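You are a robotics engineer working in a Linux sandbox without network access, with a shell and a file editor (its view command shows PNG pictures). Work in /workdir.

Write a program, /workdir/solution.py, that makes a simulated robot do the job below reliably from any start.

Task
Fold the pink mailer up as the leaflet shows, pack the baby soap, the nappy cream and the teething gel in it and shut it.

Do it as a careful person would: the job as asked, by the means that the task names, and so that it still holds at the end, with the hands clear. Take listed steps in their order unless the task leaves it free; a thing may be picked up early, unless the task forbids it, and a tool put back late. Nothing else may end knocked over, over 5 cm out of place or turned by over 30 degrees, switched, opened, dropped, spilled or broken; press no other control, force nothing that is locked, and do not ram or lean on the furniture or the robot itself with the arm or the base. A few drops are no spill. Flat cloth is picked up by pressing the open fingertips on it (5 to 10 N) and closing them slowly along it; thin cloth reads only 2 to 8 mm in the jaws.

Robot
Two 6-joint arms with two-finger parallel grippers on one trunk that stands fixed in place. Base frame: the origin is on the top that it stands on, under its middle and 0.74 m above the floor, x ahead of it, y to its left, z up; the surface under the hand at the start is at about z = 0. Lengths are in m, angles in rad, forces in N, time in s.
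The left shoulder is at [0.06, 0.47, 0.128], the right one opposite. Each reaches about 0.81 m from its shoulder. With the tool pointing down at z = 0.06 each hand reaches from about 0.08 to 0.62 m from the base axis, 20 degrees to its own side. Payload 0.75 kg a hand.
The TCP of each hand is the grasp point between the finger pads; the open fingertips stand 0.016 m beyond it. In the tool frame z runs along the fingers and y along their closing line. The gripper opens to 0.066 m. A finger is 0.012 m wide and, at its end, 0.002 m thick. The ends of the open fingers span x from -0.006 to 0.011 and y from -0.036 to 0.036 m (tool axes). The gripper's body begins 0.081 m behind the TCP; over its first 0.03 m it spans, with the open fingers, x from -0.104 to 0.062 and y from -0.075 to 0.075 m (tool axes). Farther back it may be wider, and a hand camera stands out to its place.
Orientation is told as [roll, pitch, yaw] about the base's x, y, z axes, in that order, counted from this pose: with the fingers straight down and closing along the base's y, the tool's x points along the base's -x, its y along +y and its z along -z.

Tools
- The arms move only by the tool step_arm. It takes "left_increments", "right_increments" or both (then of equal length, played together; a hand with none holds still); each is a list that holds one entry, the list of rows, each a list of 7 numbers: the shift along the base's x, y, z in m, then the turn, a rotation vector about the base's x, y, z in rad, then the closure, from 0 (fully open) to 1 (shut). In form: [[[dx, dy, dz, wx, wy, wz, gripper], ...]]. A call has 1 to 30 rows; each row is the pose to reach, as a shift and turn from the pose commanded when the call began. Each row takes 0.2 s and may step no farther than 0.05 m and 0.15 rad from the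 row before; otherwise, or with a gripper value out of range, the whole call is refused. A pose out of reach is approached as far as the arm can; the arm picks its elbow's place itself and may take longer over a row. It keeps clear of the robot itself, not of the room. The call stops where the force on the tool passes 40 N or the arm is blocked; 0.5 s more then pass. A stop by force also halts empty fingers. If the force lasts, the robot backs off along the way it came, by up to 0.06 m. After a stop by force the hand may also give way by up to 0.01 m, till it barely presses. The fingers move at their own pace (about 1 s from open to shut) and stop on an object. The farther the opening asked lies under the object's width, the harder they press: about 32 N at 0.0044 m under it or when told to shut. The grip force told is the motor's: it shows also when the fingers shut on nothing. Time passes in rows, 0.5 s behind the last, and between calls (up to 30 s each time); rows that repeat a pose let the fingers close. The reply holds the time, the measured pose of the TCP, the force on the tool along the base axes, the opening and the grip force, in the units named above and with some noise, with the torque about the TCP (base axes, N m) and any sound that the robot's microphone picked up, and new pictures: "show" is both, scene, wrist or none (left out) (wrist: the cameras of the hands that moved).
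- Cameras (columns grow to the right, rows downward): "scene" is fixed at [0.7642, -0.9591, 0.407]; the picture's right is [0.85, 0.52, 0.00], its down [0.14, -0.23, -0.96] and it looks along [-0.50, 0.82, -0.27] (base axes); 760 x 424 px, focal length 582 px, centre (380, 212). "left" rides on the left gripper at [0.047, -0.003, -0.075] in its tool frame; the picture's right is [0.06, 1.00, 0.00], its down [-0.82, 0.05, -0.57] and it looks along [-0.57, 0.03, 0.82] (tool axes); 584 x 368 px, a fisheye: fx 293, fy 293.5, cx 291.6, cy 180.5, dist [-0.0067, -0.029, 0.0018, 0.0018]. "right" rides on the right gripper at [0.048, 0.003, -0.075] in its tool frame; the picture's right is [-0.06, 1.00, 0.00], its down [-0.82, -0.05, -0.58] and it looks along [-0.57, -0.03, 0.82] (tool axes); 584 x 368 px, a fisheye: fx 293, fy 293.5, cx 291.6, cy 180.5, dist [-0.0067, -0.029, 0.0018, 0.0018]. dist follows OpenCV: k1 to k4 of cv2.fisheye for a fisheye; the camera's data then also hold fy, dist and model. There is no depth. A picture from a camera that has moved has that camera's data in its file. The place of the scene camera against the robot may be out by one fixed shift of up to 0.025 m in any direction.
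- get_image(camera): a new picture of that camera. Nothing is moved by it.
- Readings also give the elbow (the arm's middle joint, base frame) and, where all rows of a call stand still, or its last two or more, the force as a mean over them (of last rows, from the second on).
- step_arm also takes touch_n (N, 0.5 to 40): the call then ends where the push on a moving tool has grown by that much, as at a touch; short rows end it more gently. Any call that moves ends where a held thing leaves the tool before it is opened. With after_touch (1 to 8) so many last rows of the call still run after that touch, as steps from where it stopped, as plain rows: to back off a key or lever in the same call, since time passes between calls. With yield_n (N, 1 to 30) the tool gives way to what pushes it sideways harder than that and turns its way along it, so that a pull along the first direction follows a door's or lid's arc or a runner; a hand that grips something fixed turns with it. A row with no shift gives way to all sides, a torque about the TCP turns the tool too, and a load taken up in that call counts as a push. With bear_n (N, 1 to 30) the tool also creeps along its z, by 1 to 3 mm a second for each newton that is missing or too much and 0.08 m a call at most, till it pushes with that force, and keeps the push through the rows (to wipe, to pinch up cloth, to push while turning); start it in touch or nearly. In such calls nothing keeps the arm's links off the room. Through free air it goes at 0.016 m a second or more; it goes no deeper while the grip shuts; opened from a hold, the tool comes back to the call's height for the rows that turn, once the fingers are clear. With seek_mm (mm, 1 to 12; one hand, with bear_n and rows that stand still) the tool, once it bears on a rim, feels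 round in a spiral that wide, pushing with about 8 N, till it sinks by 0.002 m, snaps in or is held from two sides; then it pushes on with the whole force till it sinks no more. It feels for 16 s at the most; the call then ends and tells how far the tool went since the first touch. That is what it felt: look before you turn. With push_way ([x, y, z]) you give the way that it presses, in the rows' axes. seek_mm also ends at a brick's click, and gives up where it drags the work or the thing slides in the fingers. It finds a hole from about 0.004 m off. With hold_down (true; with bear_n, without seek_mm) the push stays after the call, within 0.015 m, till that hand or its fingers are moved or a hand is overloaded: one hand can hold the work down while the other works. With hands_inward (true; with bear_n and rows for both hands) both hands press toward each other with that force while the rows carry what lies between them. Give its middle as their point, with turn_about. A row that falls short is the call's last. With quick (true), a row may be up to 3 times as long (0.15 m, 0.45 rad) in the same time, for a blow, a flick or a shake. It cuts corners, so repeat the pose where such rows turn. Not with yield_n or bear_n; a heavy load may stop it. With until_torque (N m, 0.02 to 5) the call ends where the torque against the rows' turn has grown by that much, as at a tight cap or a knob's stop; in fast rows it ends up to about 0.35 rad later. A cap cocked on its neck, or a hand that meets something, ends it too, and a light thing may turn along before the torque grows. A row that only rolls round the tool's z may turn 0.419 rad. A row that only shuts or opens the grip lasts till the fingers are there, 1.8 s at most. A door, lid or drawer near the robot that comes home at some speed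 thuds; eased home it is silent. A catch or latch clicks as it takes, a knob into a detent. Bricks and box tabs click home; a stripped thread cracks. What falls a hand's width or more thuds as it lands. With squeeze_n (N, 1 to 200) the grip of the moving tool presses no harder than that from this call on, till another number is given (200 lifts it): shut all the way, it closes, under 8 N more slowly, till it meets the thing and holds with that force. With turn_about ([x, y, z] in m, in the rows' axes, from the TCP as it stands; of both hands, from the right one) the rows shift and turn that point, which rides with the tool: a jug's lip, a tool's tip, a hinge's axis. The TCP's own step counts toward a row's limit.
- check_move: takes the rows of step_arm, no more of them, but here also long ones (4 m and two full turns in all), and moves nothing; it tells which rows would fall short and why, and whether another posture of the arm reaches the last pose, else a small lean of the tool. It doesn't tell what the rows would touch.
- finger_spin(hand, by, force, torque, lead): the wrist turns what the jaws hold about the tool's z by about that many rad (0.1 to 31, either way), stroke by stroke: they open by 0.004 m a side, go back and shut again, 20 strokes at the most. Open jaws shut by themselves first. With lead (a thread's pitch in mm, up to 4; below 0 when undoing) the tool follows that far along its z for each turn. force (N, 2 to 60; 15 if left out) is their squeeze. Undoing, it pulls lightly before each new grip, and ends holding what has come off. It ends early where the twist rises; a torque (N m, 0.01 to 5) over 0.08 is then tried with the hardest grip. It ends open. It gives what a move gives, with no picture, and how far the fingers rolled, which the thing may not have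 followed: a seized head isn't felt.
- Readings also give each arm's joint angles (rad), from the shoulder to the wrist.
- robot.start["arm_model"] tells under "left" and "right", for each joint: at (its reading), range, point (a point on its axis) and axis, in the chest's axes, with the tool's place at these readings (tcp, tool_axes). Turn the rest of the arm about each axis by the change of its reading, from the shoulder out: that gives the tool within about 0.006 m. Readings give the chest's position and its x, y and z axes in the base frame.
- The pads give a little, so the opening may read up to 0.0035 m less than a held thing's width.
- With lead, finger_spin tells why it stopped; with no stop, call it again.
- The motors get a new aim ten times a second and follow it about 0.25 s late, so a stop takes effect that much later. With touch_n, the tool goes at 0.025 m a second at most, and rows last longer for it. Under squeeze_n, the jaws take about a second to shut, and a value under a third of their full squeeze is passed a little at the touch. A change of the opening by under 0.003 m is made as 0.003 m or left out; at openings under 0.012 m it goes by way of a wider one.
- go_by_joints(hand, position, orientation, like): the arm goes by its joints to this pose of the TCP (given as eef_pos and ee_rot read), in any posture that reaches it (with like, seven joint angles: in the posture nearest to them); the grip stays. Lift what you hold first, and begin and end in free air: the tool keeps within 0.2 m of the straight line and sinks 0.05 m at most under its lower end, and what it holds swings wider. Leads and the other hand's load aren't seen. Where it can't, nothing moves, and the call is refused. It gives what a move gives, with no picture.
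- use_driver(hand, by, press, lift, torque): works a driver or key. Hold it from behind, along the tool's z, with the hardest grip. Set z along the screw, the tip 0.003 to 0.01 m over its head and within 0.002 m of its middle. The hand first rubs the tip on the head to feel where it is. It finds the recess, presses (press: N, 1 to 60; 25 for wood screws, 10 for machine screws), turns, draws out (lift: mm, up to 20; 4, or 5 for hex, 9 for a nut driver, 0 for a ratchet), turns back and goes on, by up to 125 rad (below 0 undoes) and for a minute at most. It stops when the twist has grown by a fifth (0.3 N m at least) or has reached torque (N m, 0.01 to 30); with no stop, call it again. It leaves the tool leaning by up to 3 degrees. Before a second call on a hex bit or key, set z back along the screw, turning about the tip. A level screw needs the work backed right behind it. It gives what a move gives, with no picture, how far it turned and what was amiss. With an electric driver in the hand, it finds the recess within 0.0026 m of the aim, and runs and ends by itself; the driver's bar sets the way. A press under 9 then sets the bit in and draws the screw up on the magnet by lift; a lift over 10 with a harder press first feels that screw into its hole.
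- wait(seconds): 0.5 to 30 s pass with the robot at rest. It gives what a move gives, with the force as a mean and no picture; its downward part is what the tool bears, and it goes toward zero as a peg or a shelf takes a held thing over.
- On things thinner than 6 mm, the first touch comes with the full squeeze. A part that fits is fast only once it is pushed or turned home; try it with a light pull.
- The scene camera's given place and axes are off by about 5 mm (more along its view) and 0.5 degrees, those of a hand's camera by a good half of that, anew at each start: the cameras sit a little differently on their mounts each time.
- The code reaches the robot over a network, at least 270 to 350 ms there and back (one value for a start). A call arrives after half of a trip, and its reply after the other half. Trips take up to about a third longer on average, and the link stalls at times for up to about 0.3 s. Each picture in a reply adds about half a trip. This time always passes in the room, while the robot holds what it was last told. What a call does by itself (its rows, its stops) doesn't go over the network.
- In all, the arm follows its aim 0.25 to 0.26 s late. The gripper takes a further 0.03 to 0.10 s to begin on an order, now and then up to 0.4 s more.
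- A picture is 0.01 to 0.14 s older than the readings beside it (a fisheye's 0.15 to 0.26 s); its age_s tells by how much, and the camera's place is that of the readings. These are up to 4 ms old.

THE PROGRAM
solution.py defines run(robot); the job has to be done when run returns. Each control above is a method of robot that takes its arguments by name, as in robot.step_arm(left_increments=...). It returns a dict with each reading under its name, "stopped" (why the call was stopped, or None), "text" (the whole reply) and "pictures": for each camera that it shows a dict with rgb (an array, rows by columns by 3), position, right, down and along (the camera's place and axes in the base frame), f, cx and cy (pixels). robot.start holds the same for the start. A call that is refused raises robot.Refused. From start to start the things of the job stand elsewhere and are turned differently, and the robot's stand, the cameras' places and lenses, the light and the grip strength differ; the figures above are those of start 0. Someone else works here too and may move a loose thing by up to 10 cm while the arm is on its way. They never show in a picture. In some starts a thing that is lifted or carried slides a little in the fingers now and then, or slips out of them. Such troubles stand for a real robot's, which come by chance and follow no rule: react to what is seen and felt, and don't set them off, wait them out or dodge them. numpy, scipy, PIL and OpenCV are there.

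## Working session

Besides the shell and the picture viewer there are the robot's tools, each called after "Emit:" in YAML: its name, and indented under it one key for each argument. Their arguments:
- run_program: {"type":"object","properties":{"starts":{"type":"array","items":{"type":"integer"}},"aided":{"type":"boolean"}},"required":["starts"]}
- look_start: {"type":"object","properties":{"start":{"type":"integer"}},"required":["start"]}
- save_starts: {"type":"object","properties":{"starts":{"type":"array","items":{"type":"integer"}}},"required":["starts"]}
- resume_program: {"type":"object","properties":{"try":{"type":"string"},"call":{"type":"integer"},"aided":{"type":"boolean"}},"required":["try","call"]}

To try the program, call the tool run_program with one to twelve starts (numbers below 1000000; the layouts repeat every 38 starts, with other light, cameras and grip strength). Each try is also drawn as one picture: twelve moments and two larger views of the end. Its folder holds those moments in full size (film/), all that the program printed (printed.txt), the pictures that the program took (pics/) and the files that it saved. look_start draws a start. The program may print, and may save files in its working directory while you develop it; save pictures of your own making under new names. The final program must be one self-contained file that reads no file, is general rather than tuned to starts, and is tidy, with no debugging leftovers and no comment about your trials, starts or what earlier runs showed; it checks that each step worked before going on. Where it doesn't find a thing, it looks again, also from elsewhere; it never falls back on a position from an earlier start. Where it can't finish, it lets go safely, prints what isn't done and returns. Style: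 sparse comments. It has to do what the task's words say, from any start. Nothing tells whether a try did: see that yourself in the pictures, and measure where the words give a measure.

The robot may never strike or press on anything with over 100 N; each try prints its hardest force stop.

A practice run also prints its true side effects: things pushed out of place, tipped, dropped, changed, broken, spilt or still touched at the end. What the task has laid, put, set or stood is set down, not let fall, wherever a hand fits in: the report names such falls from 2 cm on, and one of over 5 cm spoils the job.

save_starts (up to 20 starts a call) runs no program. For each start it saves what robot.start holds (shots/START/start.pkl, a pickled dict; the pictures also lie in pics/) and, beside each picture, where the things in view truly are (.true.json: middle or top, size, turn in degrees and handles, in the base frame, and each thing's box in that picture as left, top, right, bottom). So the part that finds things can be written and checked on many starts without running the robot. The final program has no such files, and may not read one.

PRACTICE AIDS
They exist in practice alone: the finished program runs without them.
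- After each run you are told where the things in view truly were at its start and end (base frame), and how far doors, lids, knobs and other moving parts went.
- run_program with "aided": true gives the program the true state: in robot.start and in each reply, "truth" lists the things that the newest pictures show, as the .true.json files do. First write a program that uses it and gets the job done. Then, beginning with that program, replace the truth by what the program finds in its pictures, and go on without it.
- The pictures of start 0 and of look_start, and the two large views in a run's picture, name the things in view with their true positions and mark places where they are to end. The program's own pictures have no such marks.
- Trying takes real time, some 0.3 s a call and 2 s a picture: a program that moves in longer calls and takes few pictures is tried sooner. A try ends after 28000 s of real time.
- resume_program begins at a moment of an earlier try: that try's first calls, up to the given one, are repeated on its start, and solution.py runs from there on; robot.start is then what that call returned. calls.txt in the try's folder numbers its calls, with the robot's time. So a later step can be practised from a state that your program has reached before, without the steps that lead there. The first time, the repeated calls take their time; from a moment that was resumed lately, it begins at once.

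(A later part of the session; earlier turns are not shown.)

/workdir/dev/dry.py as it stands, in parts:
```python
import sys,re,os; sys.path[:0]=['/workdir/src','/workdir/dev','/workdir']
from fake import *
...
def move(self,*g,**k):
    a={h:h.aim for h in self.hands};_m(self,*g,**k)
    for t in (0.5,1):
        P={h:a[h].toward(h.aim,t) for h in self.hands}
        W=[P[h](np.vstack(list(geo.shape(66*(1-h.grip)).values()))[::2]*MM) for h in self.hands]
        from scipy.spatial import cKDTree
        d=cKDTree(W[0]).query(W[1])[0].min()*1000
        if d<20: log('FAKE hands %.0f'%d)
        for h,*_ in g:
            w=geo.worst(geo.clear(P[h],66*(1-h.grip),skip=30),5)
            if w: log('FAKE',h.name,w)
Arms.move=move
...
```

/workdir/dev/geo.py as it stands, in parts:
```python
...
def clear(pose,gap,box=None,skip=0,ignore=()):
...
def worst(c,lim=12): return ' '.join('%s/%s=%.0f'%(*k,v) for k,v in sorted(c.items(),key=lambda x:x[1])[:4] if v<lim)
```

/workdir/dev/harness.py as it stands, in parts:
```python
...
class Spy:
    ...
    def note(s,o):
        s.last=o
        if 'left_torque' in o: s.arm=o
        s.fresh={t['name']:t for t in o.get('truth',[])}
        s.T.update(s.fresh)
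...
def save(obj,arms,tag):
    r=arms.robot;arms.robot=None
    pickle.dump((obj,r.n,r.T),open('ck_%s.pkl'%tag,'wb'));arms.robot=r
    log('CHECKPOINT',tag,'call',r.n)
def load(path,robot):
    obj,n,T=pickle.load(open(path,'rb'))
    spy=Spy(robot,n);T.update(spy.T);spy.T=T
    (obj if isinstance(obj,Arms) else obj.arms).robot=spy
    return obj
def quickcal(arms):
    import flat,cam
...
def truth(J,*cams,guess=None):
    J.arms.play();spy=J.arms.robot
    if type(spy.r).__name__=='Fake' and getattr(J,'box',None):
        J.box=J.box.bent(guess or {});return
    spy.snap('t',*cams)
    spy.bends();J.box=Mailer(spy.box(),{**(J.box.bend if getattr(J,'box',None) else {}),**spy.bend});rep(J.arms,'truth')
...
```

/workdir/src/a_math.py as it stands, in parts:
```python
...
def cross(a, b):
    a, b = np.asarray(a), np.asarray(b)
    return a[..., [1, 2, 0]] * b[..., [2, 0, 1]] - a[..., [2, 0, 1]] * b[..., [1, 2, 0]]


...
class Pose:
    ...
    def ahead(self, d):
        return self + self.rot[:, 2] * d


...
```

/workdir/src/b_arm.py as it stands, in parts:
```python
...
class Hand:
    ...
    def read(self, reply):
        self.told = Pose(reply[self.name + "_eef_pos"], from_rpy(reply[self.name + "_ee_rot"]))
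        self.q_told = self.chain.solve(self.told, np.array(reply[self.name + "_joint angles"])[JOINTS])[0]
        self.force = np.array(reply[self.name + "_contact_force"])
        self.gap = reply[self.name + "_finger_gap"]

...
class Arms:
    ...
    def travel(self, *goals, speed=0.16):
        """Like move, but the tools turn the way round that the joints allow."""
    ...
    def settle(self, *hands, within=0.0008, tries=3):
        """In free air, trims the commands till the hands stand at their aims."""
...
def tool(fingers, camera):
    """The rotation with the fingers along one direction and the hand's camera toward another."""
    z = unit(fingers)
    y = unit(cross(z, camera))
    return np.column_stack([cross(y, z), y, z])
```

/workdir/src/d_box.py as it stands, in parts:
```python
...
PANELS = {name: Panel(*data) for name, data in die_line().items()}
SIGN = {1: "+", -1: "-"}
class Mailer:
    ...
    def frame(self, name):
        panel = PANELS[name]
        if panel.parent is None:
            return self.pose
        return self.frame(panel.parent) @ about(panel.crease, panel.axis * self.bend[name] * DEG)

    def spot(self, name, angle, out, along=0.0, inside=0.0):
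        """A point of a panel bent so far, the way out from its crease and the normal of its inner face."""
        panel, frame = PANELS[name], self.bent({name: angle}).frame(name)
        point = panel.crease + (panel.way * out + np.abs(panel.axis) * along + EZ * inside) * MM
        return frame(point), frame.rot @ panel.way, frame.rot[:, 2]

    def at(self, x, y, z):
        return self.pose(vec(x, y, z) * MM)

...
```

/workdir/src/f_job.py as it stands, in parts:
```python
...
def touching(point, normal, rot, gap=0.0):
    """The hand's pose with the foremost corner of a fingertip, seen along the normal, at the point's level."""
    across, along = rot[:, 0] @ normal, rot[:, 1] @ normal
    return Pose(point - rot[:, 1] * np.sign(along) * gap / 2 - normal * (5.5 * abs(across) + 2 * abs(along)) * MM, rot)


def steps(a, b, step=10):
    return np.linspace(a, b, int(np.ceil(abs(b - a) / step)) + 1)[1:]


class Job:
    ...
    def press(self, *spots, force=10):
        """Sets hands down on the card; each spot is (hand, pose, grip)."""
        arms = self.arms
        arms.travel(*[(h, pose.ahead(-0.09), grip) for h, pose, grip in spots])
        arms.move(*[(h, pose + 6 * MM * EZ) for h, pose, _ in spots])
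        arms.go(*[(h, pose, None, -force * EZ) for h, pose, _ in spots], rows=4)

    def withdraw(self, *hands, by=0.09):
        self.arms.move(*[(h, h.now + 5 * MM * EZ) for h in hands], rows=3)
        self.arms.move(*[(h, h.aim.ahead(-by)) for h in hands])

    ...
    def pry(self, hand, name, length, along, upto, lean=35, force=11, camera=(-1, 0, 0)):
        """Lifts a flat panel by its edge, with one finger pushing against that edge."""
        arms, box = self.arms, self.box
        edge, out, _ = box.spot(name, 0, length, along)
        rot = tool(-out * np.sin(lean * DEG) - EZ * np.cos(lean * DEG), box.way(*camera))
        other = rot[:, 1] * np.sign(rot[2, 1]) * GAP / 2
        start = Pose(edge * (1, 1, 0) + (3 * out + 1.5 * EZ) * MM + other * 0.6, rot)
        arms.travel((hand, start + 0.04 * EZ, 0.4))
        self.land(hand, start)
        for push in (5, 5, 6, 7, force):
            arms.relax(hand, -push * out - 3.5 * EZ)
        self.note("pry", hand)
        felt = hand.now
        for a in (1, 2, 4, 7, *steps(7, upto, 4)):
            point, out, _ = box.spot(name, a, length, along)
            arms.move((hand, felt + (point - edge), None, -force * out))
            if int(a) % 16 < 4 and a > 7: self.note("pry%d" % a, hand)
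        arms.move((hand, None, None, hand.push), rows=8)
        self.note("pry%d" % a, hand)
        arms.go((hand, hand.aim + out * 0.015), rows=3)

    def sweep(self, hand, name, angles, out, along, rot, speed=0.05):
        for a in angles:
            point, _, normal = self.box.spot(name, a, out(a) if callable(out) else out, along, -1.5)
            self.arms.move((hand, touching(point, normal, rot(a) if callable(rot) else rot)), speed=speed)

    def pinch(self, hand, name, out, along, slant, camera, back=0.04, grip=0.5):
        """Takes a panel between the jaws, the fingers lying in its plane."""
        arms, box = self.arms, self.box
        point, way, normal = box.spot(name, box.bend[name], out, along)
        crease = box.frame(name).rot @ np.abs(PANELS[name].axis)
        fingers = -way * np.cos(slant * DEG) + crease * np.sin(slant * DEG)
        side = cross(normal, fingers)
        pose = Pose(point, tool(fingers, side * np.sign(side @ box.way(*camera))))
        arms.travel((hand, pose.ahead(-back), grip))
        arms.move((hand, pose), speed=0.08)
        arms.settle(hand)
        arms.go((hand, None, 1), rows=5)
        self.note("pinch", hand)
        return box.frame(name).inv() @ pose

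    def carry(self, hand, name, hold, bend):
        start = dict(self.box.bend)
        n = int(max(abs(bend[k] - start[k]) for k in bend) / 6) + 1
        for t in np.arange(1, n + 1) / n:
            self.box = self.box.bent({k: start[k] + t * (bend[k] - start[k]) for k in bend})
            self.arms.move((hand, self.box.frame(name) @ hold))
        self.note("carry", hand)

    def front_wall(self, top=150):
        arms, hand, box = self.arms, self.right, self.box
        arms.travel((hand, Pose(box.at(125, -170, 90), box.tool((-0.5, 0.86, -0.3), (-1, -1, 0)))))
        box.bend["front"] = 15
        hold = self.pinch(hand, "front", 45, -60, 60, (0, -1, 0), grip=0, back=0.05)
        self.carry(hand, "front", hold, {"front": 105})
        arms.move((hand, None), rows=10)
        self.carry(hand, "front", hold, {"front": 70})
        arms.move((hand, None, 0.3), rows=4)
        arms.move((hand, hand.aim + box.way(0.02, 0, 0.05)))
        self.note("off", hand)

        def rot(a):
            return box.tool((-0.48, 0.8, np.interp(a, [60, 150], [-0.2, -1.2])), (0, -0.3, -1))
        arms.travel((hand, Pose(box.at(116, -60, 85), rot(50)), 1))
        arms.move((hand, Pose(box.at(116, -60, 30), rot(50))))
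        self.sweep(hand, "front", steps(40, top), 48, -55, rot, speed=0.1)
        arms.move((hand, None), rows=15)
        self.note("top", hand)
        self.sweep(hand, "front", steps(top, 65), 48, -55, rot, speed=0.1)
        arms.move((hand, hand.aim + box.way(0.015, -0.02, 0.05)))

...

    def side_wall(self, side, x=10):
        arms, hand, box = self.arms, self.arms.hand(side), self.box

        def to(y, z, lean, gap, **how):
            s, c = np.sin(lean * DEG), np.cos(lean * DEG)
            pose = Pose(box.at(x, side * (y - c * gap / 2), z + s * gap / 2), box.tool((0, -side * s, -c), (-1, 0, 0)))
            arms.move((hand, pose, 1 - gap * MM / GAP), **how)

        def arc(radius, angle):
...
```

```bash
cd /workdir && python3 - <<'E'
s=open('src/f_job.py').read()
i=s.index('    def front_wall(');j=s.index('    def side_wall(')
s=s[:i]+'''    def front_wall(self, top=143):
        arms, hand, box = self.arms, self.right, self.box
        arms.travel((hand, Pose(box.at(125, -170, 90), box.tool((-0.5, 0.86, -0.3), (-1, -1, 0)))))
        box.bend["front"] = 15
        hold = self.pinch(hand, "front", 45, -60, 60, (0, -1, 0), grip=0, back=0.05)
        self.carry(hand, "front", hold, {"front": 90})
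        arms.move((hand, None, 0.8), rows=3)
        upright = self.across("front", 47, -55, 10, (0, 1, 0))
        arms.move((hand, upright))
        arms.settle(hand)
        arms.go((hand, None, 1), rows=4)
        hold = self.box.frame("front").inv() @ upright
        self.carry(hand, "front", hold, {"front": top})
        arms.move((hand, None), rows=20)
        self.note("top", hand)
        self.carry(hand, "front", hold, {"front": 88})
        arms.move((hand, None, 0.5), rows=4)
        arms.move((hand, hand.aim + 0.05 * EZ))

    def back_wall(self, top=152):
        arms, hand = self.arms, self.right
        self.box.bend["wing-"] = 55
        hold = self.pinch(hand, "wing-", 34, -3, 5, (-1, 0, 0), back=0.035, grip=0.15)
        self.carry(hand, "wing-", hold, {"back": 25})
        self.carry(hand, "wing-", hold, {"back": 90, "wing-": 0})
        self.carry(hand, "wing-", hold, {"back": top, "lid": -8, "wing-": -42})
        arms.move((hand, None), rows=20)
        self.note("top", hand)
        self.carry(hand, "wing-", hold, {"back": 86, "lid": 0, "wing-": 0})
        arms.move((hand, None, 0.1), rows=5)
        arms.move((hand, hand.aim.ahead(-0.06)))

    def ears(self, side, top=118):
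        arms, hand, box = self.arms, self.arms.hand(side), self.box
        for name in ("front ear" + SIGN[side], "back ear" + SIGN[side]):
            end = np.sign(PANELS[name].crease[0])

            def rot(a):
                return box.tool((-0.3 if end > 0 else np.interp(a, [20, 100], [-0.3 * (side > 0), -0.6]), -side, -1.1), (-1, 0, 0))
            start = Pose(box.spot(name, min(box.bend[name], 0) - 28, 50, 4 * end)[0], rot(0))
            arms.travel((hand, start.ahead(-0.07), 1))
            arms.move((hand, start))
            self.sweep(hand, name, steps(-15, top, 15), 42, 4 * end, rot, speed=0.08)
            arms.move((hand, None), rows=10)
            self.note(name, hand)
            self.sweep(hand, name, steps(top, 55, 20), 42, 4 * end, rot, speed=0.08)
            arms.move((hand, hand.aim.ahead(-0.09)))

'''+s[j:]
s=s.replace('''            point, _, normal = self.box.spot(name, a, out(a)''','''            self.box.bend[name] = a
            point, _, normal = self.box.spot(name, a, out(a)''')
i=s.index('    def pinch(');j=s.index('        arms.travel((hand, pose.ahead(-back)')
s=s[:i]+'''    def across(self, name, out, along, slant, camera):
        """The pose with the jaws on both sides of a panel and the fingers in its plane."""
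        box = self.box
        point, way, normal = box.spot(name, box.bend[name], out, along)
        crease = box.frame(name).rot @ np.abs(PANELS[name].axis)
        fingers = -way * np.cos(slant * DEG) + crease * np.sin(slant * DEG)
        side = cross(normal, fingers)
        return Pose(point, tool(fingers, side * np.sign(side @ box.way(*camera))))

    def pinch(self, hand, name, out, along, slant, camera, back=0.04, grip=0.5):
        arms, box = self.arms, self.box
        pose = self.across(name, out, along, slant, camera)
'''+s[j:]
s=s.replace('''            if int(a) % 16 < 4 and a > 7: self.note("pry%d" % a, hand)
''','').replace('''        self.note("carry", hand)
''','')
open('src/f_job.py','w').write(s)
s=open('dev/harness.py').read()
s=s.replace("    return obj\n","    global CUR;CUR=obj\n    return obj\n")
open('dev/harness.py','w').write(s)
s=open('dev/dry.py').read()
s=s.replace("geo.clear(P[h],66*(1-h.grip),skip=30),5)","geo.clear(P[h],66*(1-h.grip),skip=30),5)\n            if t==1 or not any(f.function in('carry','sweep') for f in inspect.stack(0)): w+=geo.worst({k:v for k,v in geo.clear(P[h],66*(1-h.grip),harness.CUR.box,skip=18).items() if k[1] in PANELS and not(k[0]=='finger' and abs(P[h].rot[:,1]@harness.CUR.box.frame(k[1]).rot[:,2])>0.99)},1.5)").replace("import sys,re,os","import sys,re,os,inspect")
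open('dev/dry.py','w').write(s)
E
cat > solution.py <<'E'
import sys; sys.path[:0]=['/workdir/src','/workdir/dev']
from harness import *
def run(robot):
    J=load('/workdir/runs/018_start19/ck_lidhold.pkl',robot);A=J.arms;spy=A.robot;L,R=A.hands
    truth(J)
    J.front_wall();truth(J,guess={'front':80});b=J.box
    A.travel((R,Pose(b.at(-100,-170,110),b.tool((0,0.4,-0.9),(-1,0,0)))))
    J.pry(R,'wing-',51.4,8,85);truth(J,guess={'wing-':45});b=J.box
    J.withdraw(L)
    J.press((L,touching(b.at(-5,190,3),-EZ,b.tool((0,-0.5,-1),(0,1,0))),0),force=12)
    truth(J);J.back_wall();truth(J,guess={'back':80});save(J,A,'walls')
    J.ears(-1);truth(J);b=J.box
    J.press((R,touching(b.at(-10,-190,3),-EZ,b.tool((0,0.4,-1),(0,-1,0))),0),force=12)
    J.withdraw(L)
    J.ears(1);truth(J);b=J.box
    J.withdraw(R)
    J.press((L,touching(b.at(12,55,3),-EZ,b.tool((0,-0.36,-1),(-1,0,0))),1),force=14)
    truth(J);save(J,A,'ears')
    J.pry(R,'top-',66.7,5,85);truth(J)
    save(J,A,'pried')
    J.side_wall(-1);truth(J)
    save(J,A,'side')
E
python3 dev/dry.py 2>&1 | grep -v '^  ' | tail -22
```

```text
FAKE right finger/front=1 | before 
FAKE fast/singular right 0.35 0.26 (0.77,0.35,1.67,0.14,0.97,1.94) | before 
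resume 018_start19 29 last: FAKE fast/singular right 0.35 0.26 (0.77,0.35,1.67,0.14,0.97
Traceback (most recent call last):
a_math.Trouble: the right hand cannot reach [0.338, -0.141, 0.037], joints [1.04, 0.13, 2.27, -1.35, 0.37, 3.03]
```

```bash
cd /workdir && ls && wc -l src/* dev/*.py solution.py && cat solution.py && cat src/f_job.py
```

```text
dev
pics
runs
shots
solution.py
src
start0
      0 src/__pycache__
     90 src/a_math.py
    214 src/b_arm.py
     47 src/c_cam.py
     76 src/d_box.py
    198 src/f_job.py
     18 dev/an1.py
     53 dev/an2.py
     32 dev/an3.py
     13 dev/an4.py
     28 dev/cam.py
     31 dev/dry.py
     29 dev/fake.py
     63 dev/flat.py
     28 dev/geo.py
     30 dev/geom0.py
     13 dev/grip.py
    116 dev/harness.py
     45 dev/kin.py
     18 dev/mont.py
     16 dev/rect1.py
     11 dev/table.py
     22 solution.py
   1191 totalwc: src/__pycache__: Is a directory
```

```bash
cd /workdir && cat src/a_math.py src/b_arm.py
```

```text
import cv2
import numpy as np
from scipy.ndimage import map_coordinates
from scipy.optimize import least_squares
from scipy.spatial.transform import Rotation

MM = 0.001
DEG = np.pi / 180
EX, EY, EZ = np.eye(3)
DOWN = np.diag([-1.0, 1.0, -1.0])


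class Trouble(Exception):
    """A step that could not be done."""


def vec(*v):
    return np.array(v, float)


def unit(v):
    v = np.asarray(v, float)
    return v / np.linalg.norm(v)


def cross(a, b):
    a, b = np.asarray(a), np.asarray(b)
    return a[..., [1, 2, 0]] * b[..., [2, 0, 1]] - a[..., [2, 0, 1]] * b[..., [1, 2, 0]]


def turn(w):
    t = np.sqrt(w[0] ** 2 + w[1] ** 2 + w[2] ** 2)
    if t < 1e-12:
        return np.eye(3)
    x, y, z = w[0] / t, w[1] / t, w[2] / t
    k = np.array([[0, -z, y], [z, 0, -x], [-y, x, 0]])
    return np.eye(3) + np.sin(t) * k + (1 - np.cos(t)) * k @ k


def rotvec(rot):
    v = vec(rot[2, 1] - rot[1, 2], rot[0, 2] - rot[2, 0], rot[1, 0] - rot[0, 1]) / 2
    s, c = np.sqrt(v @ v), (np.trace(rot) - 1) / 2
    if c < -0.9:
        return Rotation.from_matrix(rot).as_rotvec()
    return v if s < 1e-9 else v * np.arctan2(s, c) / s


def from_rpy(rpy):
    return Rotation.from_euler("xyz", rpy).as_matrix() @ DOWN


def to_rpy(rot):
    return Rotation.from_matrix(rot @ DOWN).as_euler("xyz")


def wrap(a):
    return (a + np.pi) % (2 * np.pi) - np.pi


class Pose:
    def __init__(self, p=(0, 0, 0), rot=None):
        self.p = np.array(p, float)
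        self.rot = np.eye(3) if rot is None else rot

    def __matmul__(self, other):
        return Pose(self.p + self.rot @ other.p, self.rot @ other.rot)

    def __call__(self, points):
        return np.asarray(points) @ self.rot.T + self.p

    def __add__(self, shift):
        return Pose(self.p + shift, self.rot)

    def inv(self):
        return Pose(-self.rot.T @ self.p, self.rot.T)

    def toward(self, other, t):
        return Pose(self.p + t * (other.p - self.p), turn(t * rotvec(other.rot @ self.rot.T)) @ self.rot)

    def ahead(self, d):
        return self + self.rot[:, 2] * d


def about(point, w):
    rot = turn(w)
    return Pose(point - rot @ point, rot)


def on_table(x, y, yaw):
    return Pose((x, y, 0), turn(EZ * yaw))
from a_math import *
#--
JOINTS = [0, 1, 3, 4, 5, 6]
TIP = Pose((0.003, 0, 0.016))
GAP = 0.066
STIFFNESS = vec(80, 260, 230, 55, 110, 20)


class Chain:
    """Kinematics of one arm, from the model that the robot tells."""

    def __init__(self, start, name):
        model = start["arm_model"][name]
        chest = np.round(start["chest position"], 3)
        self.at = np.array(model["at"])[JOINTS]
        self.low, self.high = np.array(model["range"])[JOINTS].T
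        self.points = np.array(model["point"])[JOINTS] + chest
        self.axes = np.array([unit(model["axis"][j]) for j in JOINTS])
        self.tool = Pose(model["tcp"] + chest, Rotation.from_matrix(np.transpose(model["tool_axes"])).as_matrix())

    def links(self, q):
        frame, points, axes = Pose(), [], []
        for point, axis, angle in zip(self.points, self.axes, q - self.at):
            points.append(frame(point))
            axes.append(frame.rot @ axis)
            frame = frame @ about(point, axis * angle)
        return frame @ self.tool, np.array(points), np.array(axes)

    def tcp(self, q):
        return self.links(q)[0]

    def solve(self, goal, q):
        for _ in range(40):
            tcp, points, axes = self.links(q)
            err = np.r_[goal.p - tcp.p, 0.2 * rotvec(goal.rot @ tcp.rot.T)]
            if err @ err < 1e-10:
                break
            jac = np.hstack([cross(axes, tcp.p - points), 0.2 * axes])
            step = np.linalg.solve(jac @ jac.T + 1e-5 * np.eye(6), jac @ err)
            q = np.clip(q + step * min(1, 0.4 / np.abs(step).max()), self.low + 0.02, self.high - 0.02)
        return q, np.sqrt(err @ err)

    def posture(self, goal):
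        """The joints for a pose, elbow up and wrist bent down."""
        wrist = goal.ahead(-0.2).p - self.points[1]
        q = vec(np.arctan2(wrist[1], wrist[0]) * self.axes[0, 2], 0, 1.6, 0, 1.3, 0)
        for _ in range(2):
            tcp = self.tcp(q)
            swing = cross(tcp.rot[:, 2], goal.rot[:, 2])
            swing *= np.arctan2(np.linalg.norm(swing), tcp.rot[:, 2] @ goal.rot[:, 2]) / (np.linalg.norm(swing) + 1e-12)
            q = self.solve(Pose(goal.p, turn(swing) @ tcp.rot), q * vec(1, 1, 1, 1, 1, 0))[0]
        tcp, _, axes = self.links(q)
        q[5] = wrap(q[5] + rotvec(goal.rot @ tcp.rot.T) @ axes[5])
        return self.solve(goal, q)

    def loads(self, q, push):
        tcp, points, axes = self.links(q)
        weight = np.zeros(6)
        for n, mass, centre in ((2, 0.8, 0.3 * points[1] + 0.7 * points[2]),
                                (3, 0.75, 0.15 * points[2] + 0.85 * points[3]),
                                (5, 0.75, tcp.ahead(-0.125).p)):
            weight[:n] += (cross(centre - points[:n], -9.81 * mass * EZ) * axes[:n]).sum(1)
        return weight, cross(axes, (tcp @ TIP).p - points) @ push


class Hand:
    """One arm. Its poses are the true ones of the point between the fingertips."""

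    def __init__(self, start, name):
        self.name = name
        self.side = 1 if name == "left" else -1
        self.chain = Chain(start, name)
        self.offsets = np.zeros(6)
        self.mount = np.zeros(6)
        self.read(start)
        self.grip = 0.0
        self.push = np.zeros(3)
        self.rebase()

    def read(self, reply):
        self.told = Pose(reply[self.name + "_eef_pos"], from_rpy(reply[self.name + "_ee_rot"]))
        self.q_told = self.chain.solve(self.told, np.array(reply[self.name + "_joint angles"])[JOINTS])[0]
        self.force = np.array(reply[self.name + "_contact_force"])
        self.gap = reply[self.name + "_finger_gap"]

    def rebase(self):
        self.sent = self.told
        self.q = self.q_told + self.offsets
        self.aim = self.now
        self.slide = np.zeros(6)
        self.trim = np.zeros(6)

    @property
    def now(self):
        return self.chain.tcp(self.q_told + self.offsets) @ TIP

    def command(self, aim, push):
        """The pose to ask for so that the sagging, sticking joints end at the aim."""
        q, miss = self.chain.solve(aim @ TIP.inv(), self.q)
        if miss > 0.01:
            raise Trouble(f"the {self.name} hand cannot reach {aim.p.round(3).tolist()}, joints {q.round(2).tolist()}")
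        self.slide = np.clip(self.slide + (q - self.q) / 0.002, -1, 1)
        self.q, self.aim, self.push = q, aim, push
        weight, effort = self.chain.loads(q, push)
        sag = vec(0, 2.7, 2.6, 15, 14, 0) * weight
        stick = vec(1.5, 6, 8, 3.5, 3.5, 3.5) + vec(0, 1, 0, 0, 0, 0) * np.abs(weight)
        return self.chain.tcp(q - self.offsets + self.trim + (stick * self.slide - sag) / 1000 + effort / STIFFNESS)


class Arms:
    """Collects rows for both hands and plays them."""

    def __init__(self, robot):
        self.robot = robot
        self.left, self.right = self.hands = [Hand(robot.start, n) for n in ("left", "right")]
        self.rows = []
        self.heard = ""

    def hand(self, side):
        return self.left if side > 0 else self.right

    def call(self, tool, **args):
        reply = getattr(self.robot, tool)(**args)
        if "left_eef_pos" in reply:
            for hand in self.hands:
                hand.read(reply)
        return reply

    def move(self, *goals, speed=0.12, spin=0.55, rows=1):
        """Each goal is (hand, pose or None[, grip or None[, push]])."""
        plan = {}
        for hand, pose, grip, push in ((tuple(g) + (None, None))[:4] for g in goals):
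            pose = hand.aim if pose is None else pose
            plan[hand] = (hand.aim, pose, hand.push, np.zeros(3) if push is None else np.asarray(push, float),
                          hand.grip, hand.grip if grip is None else grip)
            angle = np.linalg.norm(rotvec(pose.rot @ hand.aim.rot.T))
            rows = max(rows, np.linalg.norm(pose.p - hand.aim.p) / speed / 0.2, angle / spin / 0.2)
        rows = int(np.ceil(rows - 1e-6))
        for t in np.arange(1, rows + 1) / rows:
            row = {}
            for hand, (a, b, push_a, push_b, grip_a, grip_b) in plan.items():
                hand.grip = grip_a + t * (grip_b - grip_a)
                row[hand] = (hand.command(a.toward(b, t), push_a + t * (push_b - push_a)), hand.grip)
            self.rows.append(row)

    def travel(self, *goals, speed=0.16):
        """Like move, but the tools turn the way round that the joints allow."""
        ends = [(g[0], g[0].aim, g[1], g[0].q, g[0].chain.posture(g[1] @ TIP.inv())[0]) for g in goals]
        n = int(max(np.abs(q1 - q0).max() for *_, q0, q1 in ends) / 0.7) + 1
        for t in np.arange(1, n) / n:
            self.move(*[(h, Pose(a.toward(b, t).p, h.chain.tcp(q0 + t * (q1 - q0)).rot)) for h, a, b, q0, q1 in ends],
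                      speed=speed)
        self.move(*goals, speed=speed)

    def play(self, **args):
        rows, self.rows = self.rows, []
        used = [h for h in self.hands if any(h in row for row in rows)]
        last = {h: (h.sent, next(row[h][1] for row in rows if h in row)) for h in used}
        full = []
        for row in rows:
            row = {**last, **row}
            n = max(int(max(np.linalg.norm(row[h][0].p - last[h][0].p) / 0.048,
                            np.linalg.norm(rotvec(row[h][0].rot @ last[h][0].rot.T)) / 0.13)) + 1 for h in used)
            full += [{h: (last[h][0].toward(row[h][0], k / n), row[h][1]) for h in used} for k in range(1, n + 1)]
            last = row
        reply = None
        while full:
            n = 1
            while n < min(30, len(full)) and all(
                    np.linalg.norm(rotvec(full[n][h][0].rot @ h.sent.rot.T)) < 1.6 for h in used):
                n += 1
            part, full = full[:n], full[n:]
            steps = {h.name + "_increments": [[np.r_[row[h][0].p - h.sent.p, rotvec(row[h][0].rot @ h.sent.rot.T),
                                                     np.clip(row[h][1], 0, 1)].tolist() for row in part]] for h in used}
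            reply = self.call("step_arm", **steps, **args)
            for h in used:
                h.sent = part[-1][h][0]
            if reply["stopped"]:
                for h in used:
                    h.rebase()
                raise Trouble("a move was stopped: " + str(reply["stopped"]))
        return reply

    def go(self, *goals, **how):
        self.move(*goals, **how)
        return self.play()

    def relax(self, hand, push=(0, 0, 0)):
        """The hand stays where it has got to, and pushes with just this force."""
        hand.q, hand.aim = hand.q_told + hand.offsets, hand.now
        hand.slide, hand.trim = np.zeros(6), np.zeros(6)
        self.go((hand, None, None, push))

    def settle(self, *hands, within=0.0008, tries=3):
        """In free air, trims the commands till the hands stand at their aims."""
        self.play()
        for _ in range(tries):
            off = [h for h in hands if np.linalg.norm(h.now.p - h.aim.p) > within]
            if not off:
                break
            for h in off:
                err = h.q - h.q_told - h.offsets
                big = np.abs(err) > vec(1, 1, 1.2, 3, 2.5, 6) / 1000
                same = np.sign(err) * h.slide > 0.5
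                h.slide = np.where(big & ~same, 0.7 * np.sign(err), h.slide)
                h.trim = np.clip(h.trim + 0.8 * err * big, -0.02, 0.02)
            self.go(*[(h, None, None, h.push) for h in off], rows=2)


def tool(fingers, camera):
    """The rotation with the fingers along one direction and the hand's camera toward another."""
    z = unit(fingers)
    y = unit(cross(z, camera))
    return np.column_stack([cross(y, z), y, z])
```

```bash
cd /workdir && cat src/c_cam.py src/d_box.py dev/harness.py dev/dry.py dev/fake.py
```

```text
from b_arm import *
#--
class View:
    """A picture with its camera."""

    def __init__(self, data, hand=None):
        self.rgb = data["rgb"]
        u, _, vt = np.linalg.svd(np.column_stack([data["right"], data["down"], data["along"]]))
        self.pose = Pose(data["position"], u @ vt)
        self.f = vec(data["f"], data.get("fy", data["f"]))
        self.c = vec(data["cx"], data["cy"])
        self.k = np.array(data["dist"]) if data.get("model") == "fisheye" else None
        self.hand = hand
        if hand:
            self.q, self.gap = hand.q_told, hand.gap
            self.in_tool = hand.told.inv() @ self.pose
            self.pose = self.placed(hand.offsets, hand.mount)

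    def placed(self, offsets, mount):
        return self.hand.chain.tcp(self.q + offsets) @ Pose(self.in_tool.p + mount[:3], turn(mount[3:]) @ self.in_tool.rot)

    def bulge(self, t):
        t = t * t
        return 1 + t * (self.k[0] + t * (self.k[1] + t * (self.k[2] + t * self.k[3])))

    def lens(self, x):
        if self.k is None:
            return x[..., :2] / np.maximum(x[..., 2:], 1e-3) * self.f + self.c
        r = np.hypot(x[..., 0], x[..., 1]) + 1e-12
        t = np.minimum(np.arctan2(r, x[..., 2]), 1.7)
        return x[..., :2] * (t * self.bulge(t) / r)[..., None] * self.f + self.c

    def project(self, points):
        return self.lens(self.pose.inv()(points))

    def rays(self, uv):
        m = (np.asarray(uv, float) - self.c) / self.f
        d = np.hypot(m[..., 0], m[..., 1]) + 1e-12
        t = np.arctan(d)
        if self.k is not None:
            for _ in range(8):
                t = d / self.bulge(t)
        return np.concatenate([m * (np.sin(t) / d)[..., None], np.cos(t)[..., None]], -1) @ self.pose.rot.T

    def at_height(self, uv, z):
        d = self.rays(uv)
        return self.pose.p + d * (z - self.pose.p[2]) / np.minimum(d[..., 2:], -1e-3)
from c_cam import *
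#--
# The die line in mm. x runs from the lid to the front wall; "+" and "-" tell the sign of y.
def mirrored(half):
    return half + [(x, -y) for x, y in reversed(half) if y]


def die_line():
    """name: (parent, a point of the crease, the way from the crease into the panel, outline)"""
    notch = [(106, 0), (107, 4.5), (109.3, 8), (113, 10.4), (117, 11)]
    round_end = [(-263, 83), (-270, 81.6), (-276, 77.7), (-280, 72), (-281, 65)]
    ear = [(59.3, 95), (116, 95), (114.4, 121), (99, 146.3), (63, 146.3), (59.5, 142.5)]
    wing = [(-120, 87), (-125.6, 104), (-134.5, 116.3), (-149.5, 128.8), (-166, 138.4), (-202.3, 138.4), (-220, 87)]
    parts = {
        "floor": (None, (0, 0), (1, 0), mirrored([(56.5, 98.3), (-56.5, 98.3)])),
        "front": ("floor", (56.5, 0), (1, 0), mirrored(notch + [(117, 95), (56.5, 95)])),
        "back": ("floor", (-56.5, 0), (-1, 0), mirrored([(-56.5, 95), (-117.6, 95), (-117.6, 87)])),
        "lid": ("back", (-117.6, 0), (-1, 0), mirrored([(-117.6, 87), (-220, 87), (-227.4, 87)])),
        "tuck": ("lid", (-227.4, 0), (-1, 0), mirrored([(-227.4, 83)] + round_end)),
    }
    for s, k in (("+", 1), ("-", -1)):
        for name, parent, crease, outline in (
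                ("front ear", "front", (88, 95), ear),
                ("back ear", "back", (-88, 95), [(-x, y) for x, y in ear]),
                ("wing", "lid", (-184, 87), wing),
                ("outer", "floor", (0, 98.3), [(58, 98.3), (58, 159.3), (-58, 159.3), (-58, 98.3)]),
                ("top", "outer" + s, (0, 159.3), [(54, 159.3), (54, 166.1), (-54, 166.1), (-54, 159.3)]),
                ("inner", "top" + s, (0, 166.1), [(54, 166.1), (51, 224), (-51, 224), (-54, 166.1)])):
            parts[name + s] = (parent, (crease[0], k * crease[1]), (0, k), [(x, k * y) for x, y in outline])
    return parts


class Panel:
    def __init__(self, parent, crease, way, outline):
        self.parent = parent
        self.crease = vec(*crease, 1.5) * MM
        self.way = vec(*way, 0)
        self.axis = cross(self.way, EZ)
        outline = np.array([(x, y, 1.5) for x, y in outline]) * MM
        self.outline = outline if cross(outline, np.roll(outline, -1, 0))[:, 2].sum() > 0 else outline[::-1]


PANELS = {name: Panel(*data) for name, data in die_line().items()}
SIGN = {1: "+", -1: "-"}


class Mailer:
    """Where the mailer lies and how far each crease is bent, in degrees."""

    def __init__(self, pose, bend=None):
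        self.pose = pose
        self.bend = {**dict.fromkeys(PANELS, 0.0), **(bend or {})}

    def bent(self, bend):
        return Mailer(self.pose, {**self.bend, **bend})

    def frame(self, name):
        panel = PANELS[name]
        if panel.parent is None:
            return self.pose
        return self.frame(panel.parent) @ about(panel.crease, panel.axis * self.bend[name] * DEG)

    def spot(self, name, angle, out, along=0.0, inside=0.0):
        """A point of a panel bent so far, the way out from its crease and the normal of its inner face."""
        panel, frame = PANELS[name], self.bent({name: angle}).frame(name)
        point = panel.crease + (panel.way * out + np.abs(panel.axis) * along + EZ * inside) * MM
        return frame(point), frame.rot @ panel.way, frame.rot[:, 2]

    def at(self, x, y, z):
        return self.pose(vec(x, y, z) * MM)

    def way(self, x, y, z):
        return self.pose.rot @ vec(x, y, z)

    def tool(self, fingers, camera):
        return self.pose.rot @ tool(fingers, camera)
import sys,pickle,os,time,json
sys.path[:0]=['/workdir/src','/workdir/dev']
from d_box import *
from PIL import Image
np.set_printoptions(precision=1,suppress=True,linewidth=200)
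LOG=None
def log(*a):
    global LOG
    if LOG is None: LOG=open('log.txt','a')
    print(*a,file=LOG,flush=True)
SHORT={'front wall':'F','back wall':'B','lid':'lid','tuck flap':'tuck','left front ear':'fe-','right front ear':'fe+','left back ear':'be-','right back ear':'be+','left outer wall':'o-','right outer wall':'o+','left wall top':'t-','right wall top':'t+','left inner wall':'i-','right inner wall':'i+','left lid wing':'w-','right lid wing':'w+'}
NAMES={'F':'front','B':'back','lid':'lid','tuck':'tuck','fe':'front ear','be':'back ear','o':'outer','t':'top','i':'inner','w':'wing'}
def long(k): return NAMES[k] if k in NAMES else NAMES[k[:-1]]+k[-1]
def middle(k):
    x,y={'front':(87,0),'back':(-87,0),'lid':(-172.5,0),'tuck':(-254,0),'front ear':(87.5,120),'back ear':(-87.5,120),'outer':(0,129),'top':(0,162.7),'inner':(0,196),'wing':(-173,110)}[k.rstrip('+-')]
    return vec(x,-y if k[-1]=='-' else y,1.5)*MM
class Spy:
    def __init__(s,robot,n=0):
        s.r=robot;s.start=robot.start;s.Refused=robot.Refused;s.n=n;s.T={};s.note(robot.start);s.k=0;s.hist=[];s.bend={}
    def note(s,o):
        s.last=o
        if 'left_torque' in o: s.arm=o
        s.fresh={t['name']:t for t in o.get('truth',[])}
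        s.T.update(s.fresh)
    def __getattr__(s,name):
        if name.startswith('__'): raise AttributeError(name)
        f=getattr(s.r,name)
        def g(**k):
            o=f(**k);s.n+=1;s.note(o)
            for l in o['text'].split('\n'):
                if not l.startswith(('clock','left_','right_','chest','left joints','right joints','truth','taken')) and l.strip(): log('   [%d] %s'%(s.n,l[:300]))
            return o
        return g
    def box(s):
        m=s.T['pink mailer'];i=s.T['pink mailer inside'];yaw=(m['yaw']-90)*DEG
        d=np.array(m['centre'][:2])-i['top'][:2]
        if d@[np.cos(yaw),np.sin(yaw)]<0: yaw=wrap(yaw+np.pi)
        P=[(np.zeros(2),m['centre'][:2])]
        for n,l in (('left outer wall',(0,-.0983)),('right outer wall',(0,.0983)),('front wall',(.0565,0)),('back wall',(-.0565,0))):
            if 'pink mailer '+n in s.fresh and type(s.r).__name__!='Fake': P.append((np.array(l),s.fresh['pink mailer '+n]['pivot'][:2]))
        o=least_squares(lambda x:np.r_[np.ravel([on_table(*x)(np.r_[l,0])[:2]-p for l,p in P]),(x[2]-yaw)*0.057],[*m['centre'][:2],yaw])
        return on_table(*o.x)
    def bends(s):
        """listed angles, and unlisted ones from their children's places"""
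        B=s.box();seen={long(SHORT[n[12:]]):t for n,t in s.fresh.items() if 'now' in t}
        bend={k:t['now'] for k,t in seen.items()};old=getattr(s,'bend',{})
        free=set()
        for k in seen:
            while PANELS[k].parent!='floor':
                k=PANELS[k].parent
                if k not in seen: free.add(k)
        free=sorted(free)
        if free:
            def r(x):
                m=Mailer(B,{**bend,**dict(zip(free,x))})
                return np.r_[np.ravel([m.frame(k)(middle(k))-t['centre'] for k,t in seen.items()])*1000,(x-x0)*0.003]
            x0=np.array([old.get(k,45.) for k in free]);bend.update(zip(free,least_squares(r,x0).x))
        s.bend={**old,**bend}
        return bend
    def state(s):
        m=s.T['pink mailer'];back={long(v):v for v in SHORT.values()}
        return 'box%s y%.1f%s '%(fm(np.array(m['centre'])*1000),rotvec(s.box().rot)[2]/DEG,' t%s'%m['tilt'] if m['tilt'] else '')+' '.join('%s=%.0f'%(back[n],v) for n,v in sorted(s.bends().items()) if abs(v)>2.5)
    def snap(s,tag,*cams):
        for c in cams or ('scene',):
            o=s.get_image(camera=c)
            Image.fromarray(o['pictures'][c]['rgb']).save('s%02d_%s_%s.png'%(s.k,tag,c));s.k+=1
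def fm(v,d=0): return '('+','.join('%.*f'%(d,round(x,d)+0) for x in v)+')'
def rep(arms,tag,*hands):
    B=arms.robot.box().inv()
    with open('hist.pkl','ab') as f:
        for h in hands: pickle.dump((tag,h.name,h.sent,h.q_told,h.force,arms.robot.arm[h.name+'_torque']),f)
    log('[%d]'%arms.robot.n,tag,*['%s@%s e%s F%s g%.1f |'%(h.name[0],fm(B(h.now.p)*1000),fm(B.rot@(h.now.p-h.aim.p)*1000,1),fm(B.rot@h.force),h.gap*1000) for h in hands],arms.robot.state())
def save(obj,arms,tag):
    r=arms.robot;arms.robot=None
    pickle.dump((obj,r.n,r.T),open('ck_%s.pkl'%tag,'wb'));arms.robot=r
    log('CHECKPOINT',tag,'call',r.n)
def load(path,robot):
    obj,n,T=pickle.load(open(path,'rb'))
    spy=Spy(robot,n);T.update(spy.T);spy.T=T
    (obj if isinstance(obj,Arms) else obj.arms).robot=spy
    global CUR;CUR=obj
    return obj
def quickcal(arms):
    import flat,cam
    spy=arms.robot;box=spy.box();pose=[*box.p[:2],rotvec(box.rot)[2]]
    for h in arms.hands:
        arms.call('go_by_joints',hand=h.name,position=[0.28,0.3*h.side,0.25],orientation=[0,0,0]);h.rebase();h.sent=Pose([0.28,0.3*h.side,0.25],DOWN)
    D={h:[] for h in arms.hands}
    for x,y,z,f,j in ((0.2,0.13,0.2,(-0.45,-0.3,-1),(0,1,0)),(0.2,0.12,0.1,(0,-0.3,-1),(1,0,0)),(0.26,0.13,0.12,(-0.4,-0.1,-1),(1,0.6,0)),(0.16,0.13,0.14,(0.2,-0.1,-1),(1,-0.3,0))):
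        arms.move(*[(h,Pose((x,box.p[1]+y*h.side,z),tool(vec(*f)*(1,h.side,1),cross(vec(*j)*(h.side,1,1),vec(*f)*(1,h.side,1))))) for h in arms.hands])
        arms.go(*[(h,None) for h in arms.hands],rows=2)
        for h in arms.hands:
            d=arms.call('get_image',camera=h.name)['pictures'][h.name]
            c=cam.Cam(d);n,e,H,_=flat.fit(c,pose)
            D[h].append((View(d,h),c.p,c.R,np.linalg.cholesky(np.linalg.inv(np.linalg.inv(H)*4+np.diag([1e-7]*3+[1e-6]*3))).T));log(h.name,n,round(e,2))
    def res(x):
        r=[];M=about(box.p,EZ*x[26])+vec(x[24],x[25],0)
        for i,h in enumerate(arms.hands):
            y=x[12*i:12*i+12]
            for v,p,R,W in D[h]:
                P=M@v.placed(y[:6],y[6:]);r.append(W@np.r_[P.p-p,rotvec(P.rot@R.T)])
            r.append(y/([0.03,0.015,0.015,0.06,0.04,0.06]+[0.002]*3+[0.004]*3))
        return np.concatenate(r+[x[24:]/[0.0003,0.0003,0.005]])
    o=least_squares(res,np.zeros(27))
    for i,h in enumerate(arms.hands):
        h.offsets,h.mount=o.x[12*i:12*i+6],o.x[12*i+6:12*i+12];h.q=h.q+h.offsets;h.aim=h.chain.tcp(h.q)@TIP
        log(h.name,h.offsets*1000,h.mount*1000,o.cost)
from f_job import *
Job.note=lambda s,tag,*h: (s.arms.play(),rep(s.arms,tag,*h))
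def truth(J,*cams,guess=None):
    J.arms.play();spy=J.arms.robot
    if type(spy.r).__name__=='Fake' and getattr(J,'box',None):
        J.box=J.box.bent(guess or {});return
    spy.snap('t',*cams)
    spy.bends();J.box=Mailer(spy.box(),{**(J.box.bend if getattr(J,'box',None) else {}),**spy.bend});rep(J.arms,'truth')
Job.snap=lambda s,*c:(s.arms.play(),s.arms.robot.snap('j',*c))
import sys,re,os,inspect; sys.path[:0]=['/workdir/src','/workdir/dev','/workdir']
from fake import *
import harness
ck=re.search(r"'(/workdir/runs/[^']*pkl)'",open('/workdir/solution.py').read()).group(1)
obj,n,T=pickle.load(open(ck,'rb'))
os.makedirs('/tmp/dry',exist_ok=True);os.chdir('/tmp/dry');harness.LOG=open('log.txt','w')
import solution,geo
_m=Arms.move;seen=set()
def move(self,*g,**k):
    a={h:h.aim for h in self.hands};_m(self,*g,**k)
    for t in (0.5,1):
        P={h:a[h].toward(h.aim,t) for h in self.hands}
        W=[P[h](np.vstack(list(geo.shape(66*(1-h.grip)).values()))[::2]*MM) for h in self.hands]
        from scipy.spatial import cKDTree
        d=cKDTree(W[0]).query(W[1])[0].min()*1000
        if d<20: log('FAKE hands %.0f'%d)
        for h,*_ in g:
            w=geo.worst(geo.clear(P[h],66*(1-h.grip),skip=30),5)
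            if t==1 or not any(f.function in('carry','sweep') for f in inspect.stack(0)): w+=geo.worst({k:v for k,v in geo.clear(P[h],66*(1-h.grip),harness.CUR.box,skip=18).items() if k[1] in PANELS and not(k[0]=='finger' and abs(P[h].rot[:,1]@harness.CUR.box.frame(k[1]).rot[:,2])>0.99)},1.5)
            if w: log('FAKE',h.name,w)
Arms.move=move
try: solution.run(Fake(obj if isinstance(obj,Arms) else obj.arms,T))
finally:
    L=open('log.txt').read().split('\n')
    out={};pend=[]
    for a in L:
        if 'FAKE' in a: pend.append(a)
        elif pend:
            for p in {re.sub(r'[-0-9.]','',p):p for p in pend}.values(): print(p,'| before',a[:16])
            pend=[]
    print('resume',ck.split('/')[3],n,'last:',L[-2][:60] if len(L)>1 else '')
"""Kinematic stand-in for the robot: checks reach and row limits offline."""
import sys; sys.path[:0]=['/workdir/src','/workdir/dev']
from harness import *
import harness
class Fake:
    class Refused(Exception): pass
    def __init__(s,arms,T):
        s.sent={h.name:h.sent for h in arms.hands};s.q={h.name:h.q_told for h in arms.hands};s.ch={h.name:h.chain for h in arms.hands}
        s.g={h.name:h.grip for h in arms.hands};s.T=T;s.t=0;s.start=s.reply()
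    def reply(s):
        o={'stopped':None,'text':'','clock':s.t,'truth':list(s.T.values())}
        for n,q in s.q.items():
            P=s.ch[n].tcp(q);o.update({n+'_eef_pos':P.p,n+'_ee_rot':to_rpy(P.rot),n+'_joint angles':np.insert(q,2,0),n+'_contact_force':[0,0,0],n+'_torque':[0,0,0],n+'_finger_gap':GAP*(1-s.g[n])})
        return o
    def step_arm(s,**k):
        for n in s.q:
            if n+'_increments' in k:
                a=s.sent[n];worst=0;m5=9
                for r in k[n+'_increments'][0]:
                    P=Pose(a.p+r[:3],turn(r[3:6])@a.rot);q,e=s.ch[n].solve(P,s.q[n]);worst=max(worst,abs(q-s.q[n]).max());s.q[n]=q;s.g[n]=r[6];m5=min(m5,abs(q[4]))
                    if e>0.002: log('FAKE short',n,P.p*1000,fm(q,2))
                if worst>0.35 or m5<0.2: log('FAKE fast/singular',n,round(worst,2),round(m5,2),fm(q,2))
                s.sent[n]=P
        return s.reply()
    def wait(s,**k): return s.reply()
    def get_image(s,camera): return {'text':'','truth':list(s.T.values()),'pictures':{camera:{'rgb':np.zeros((4,4,3),np.uint8)}}}

def land(self,hand,pose,force=3): self.arms.go((hand,pose))
Job.land=land
```

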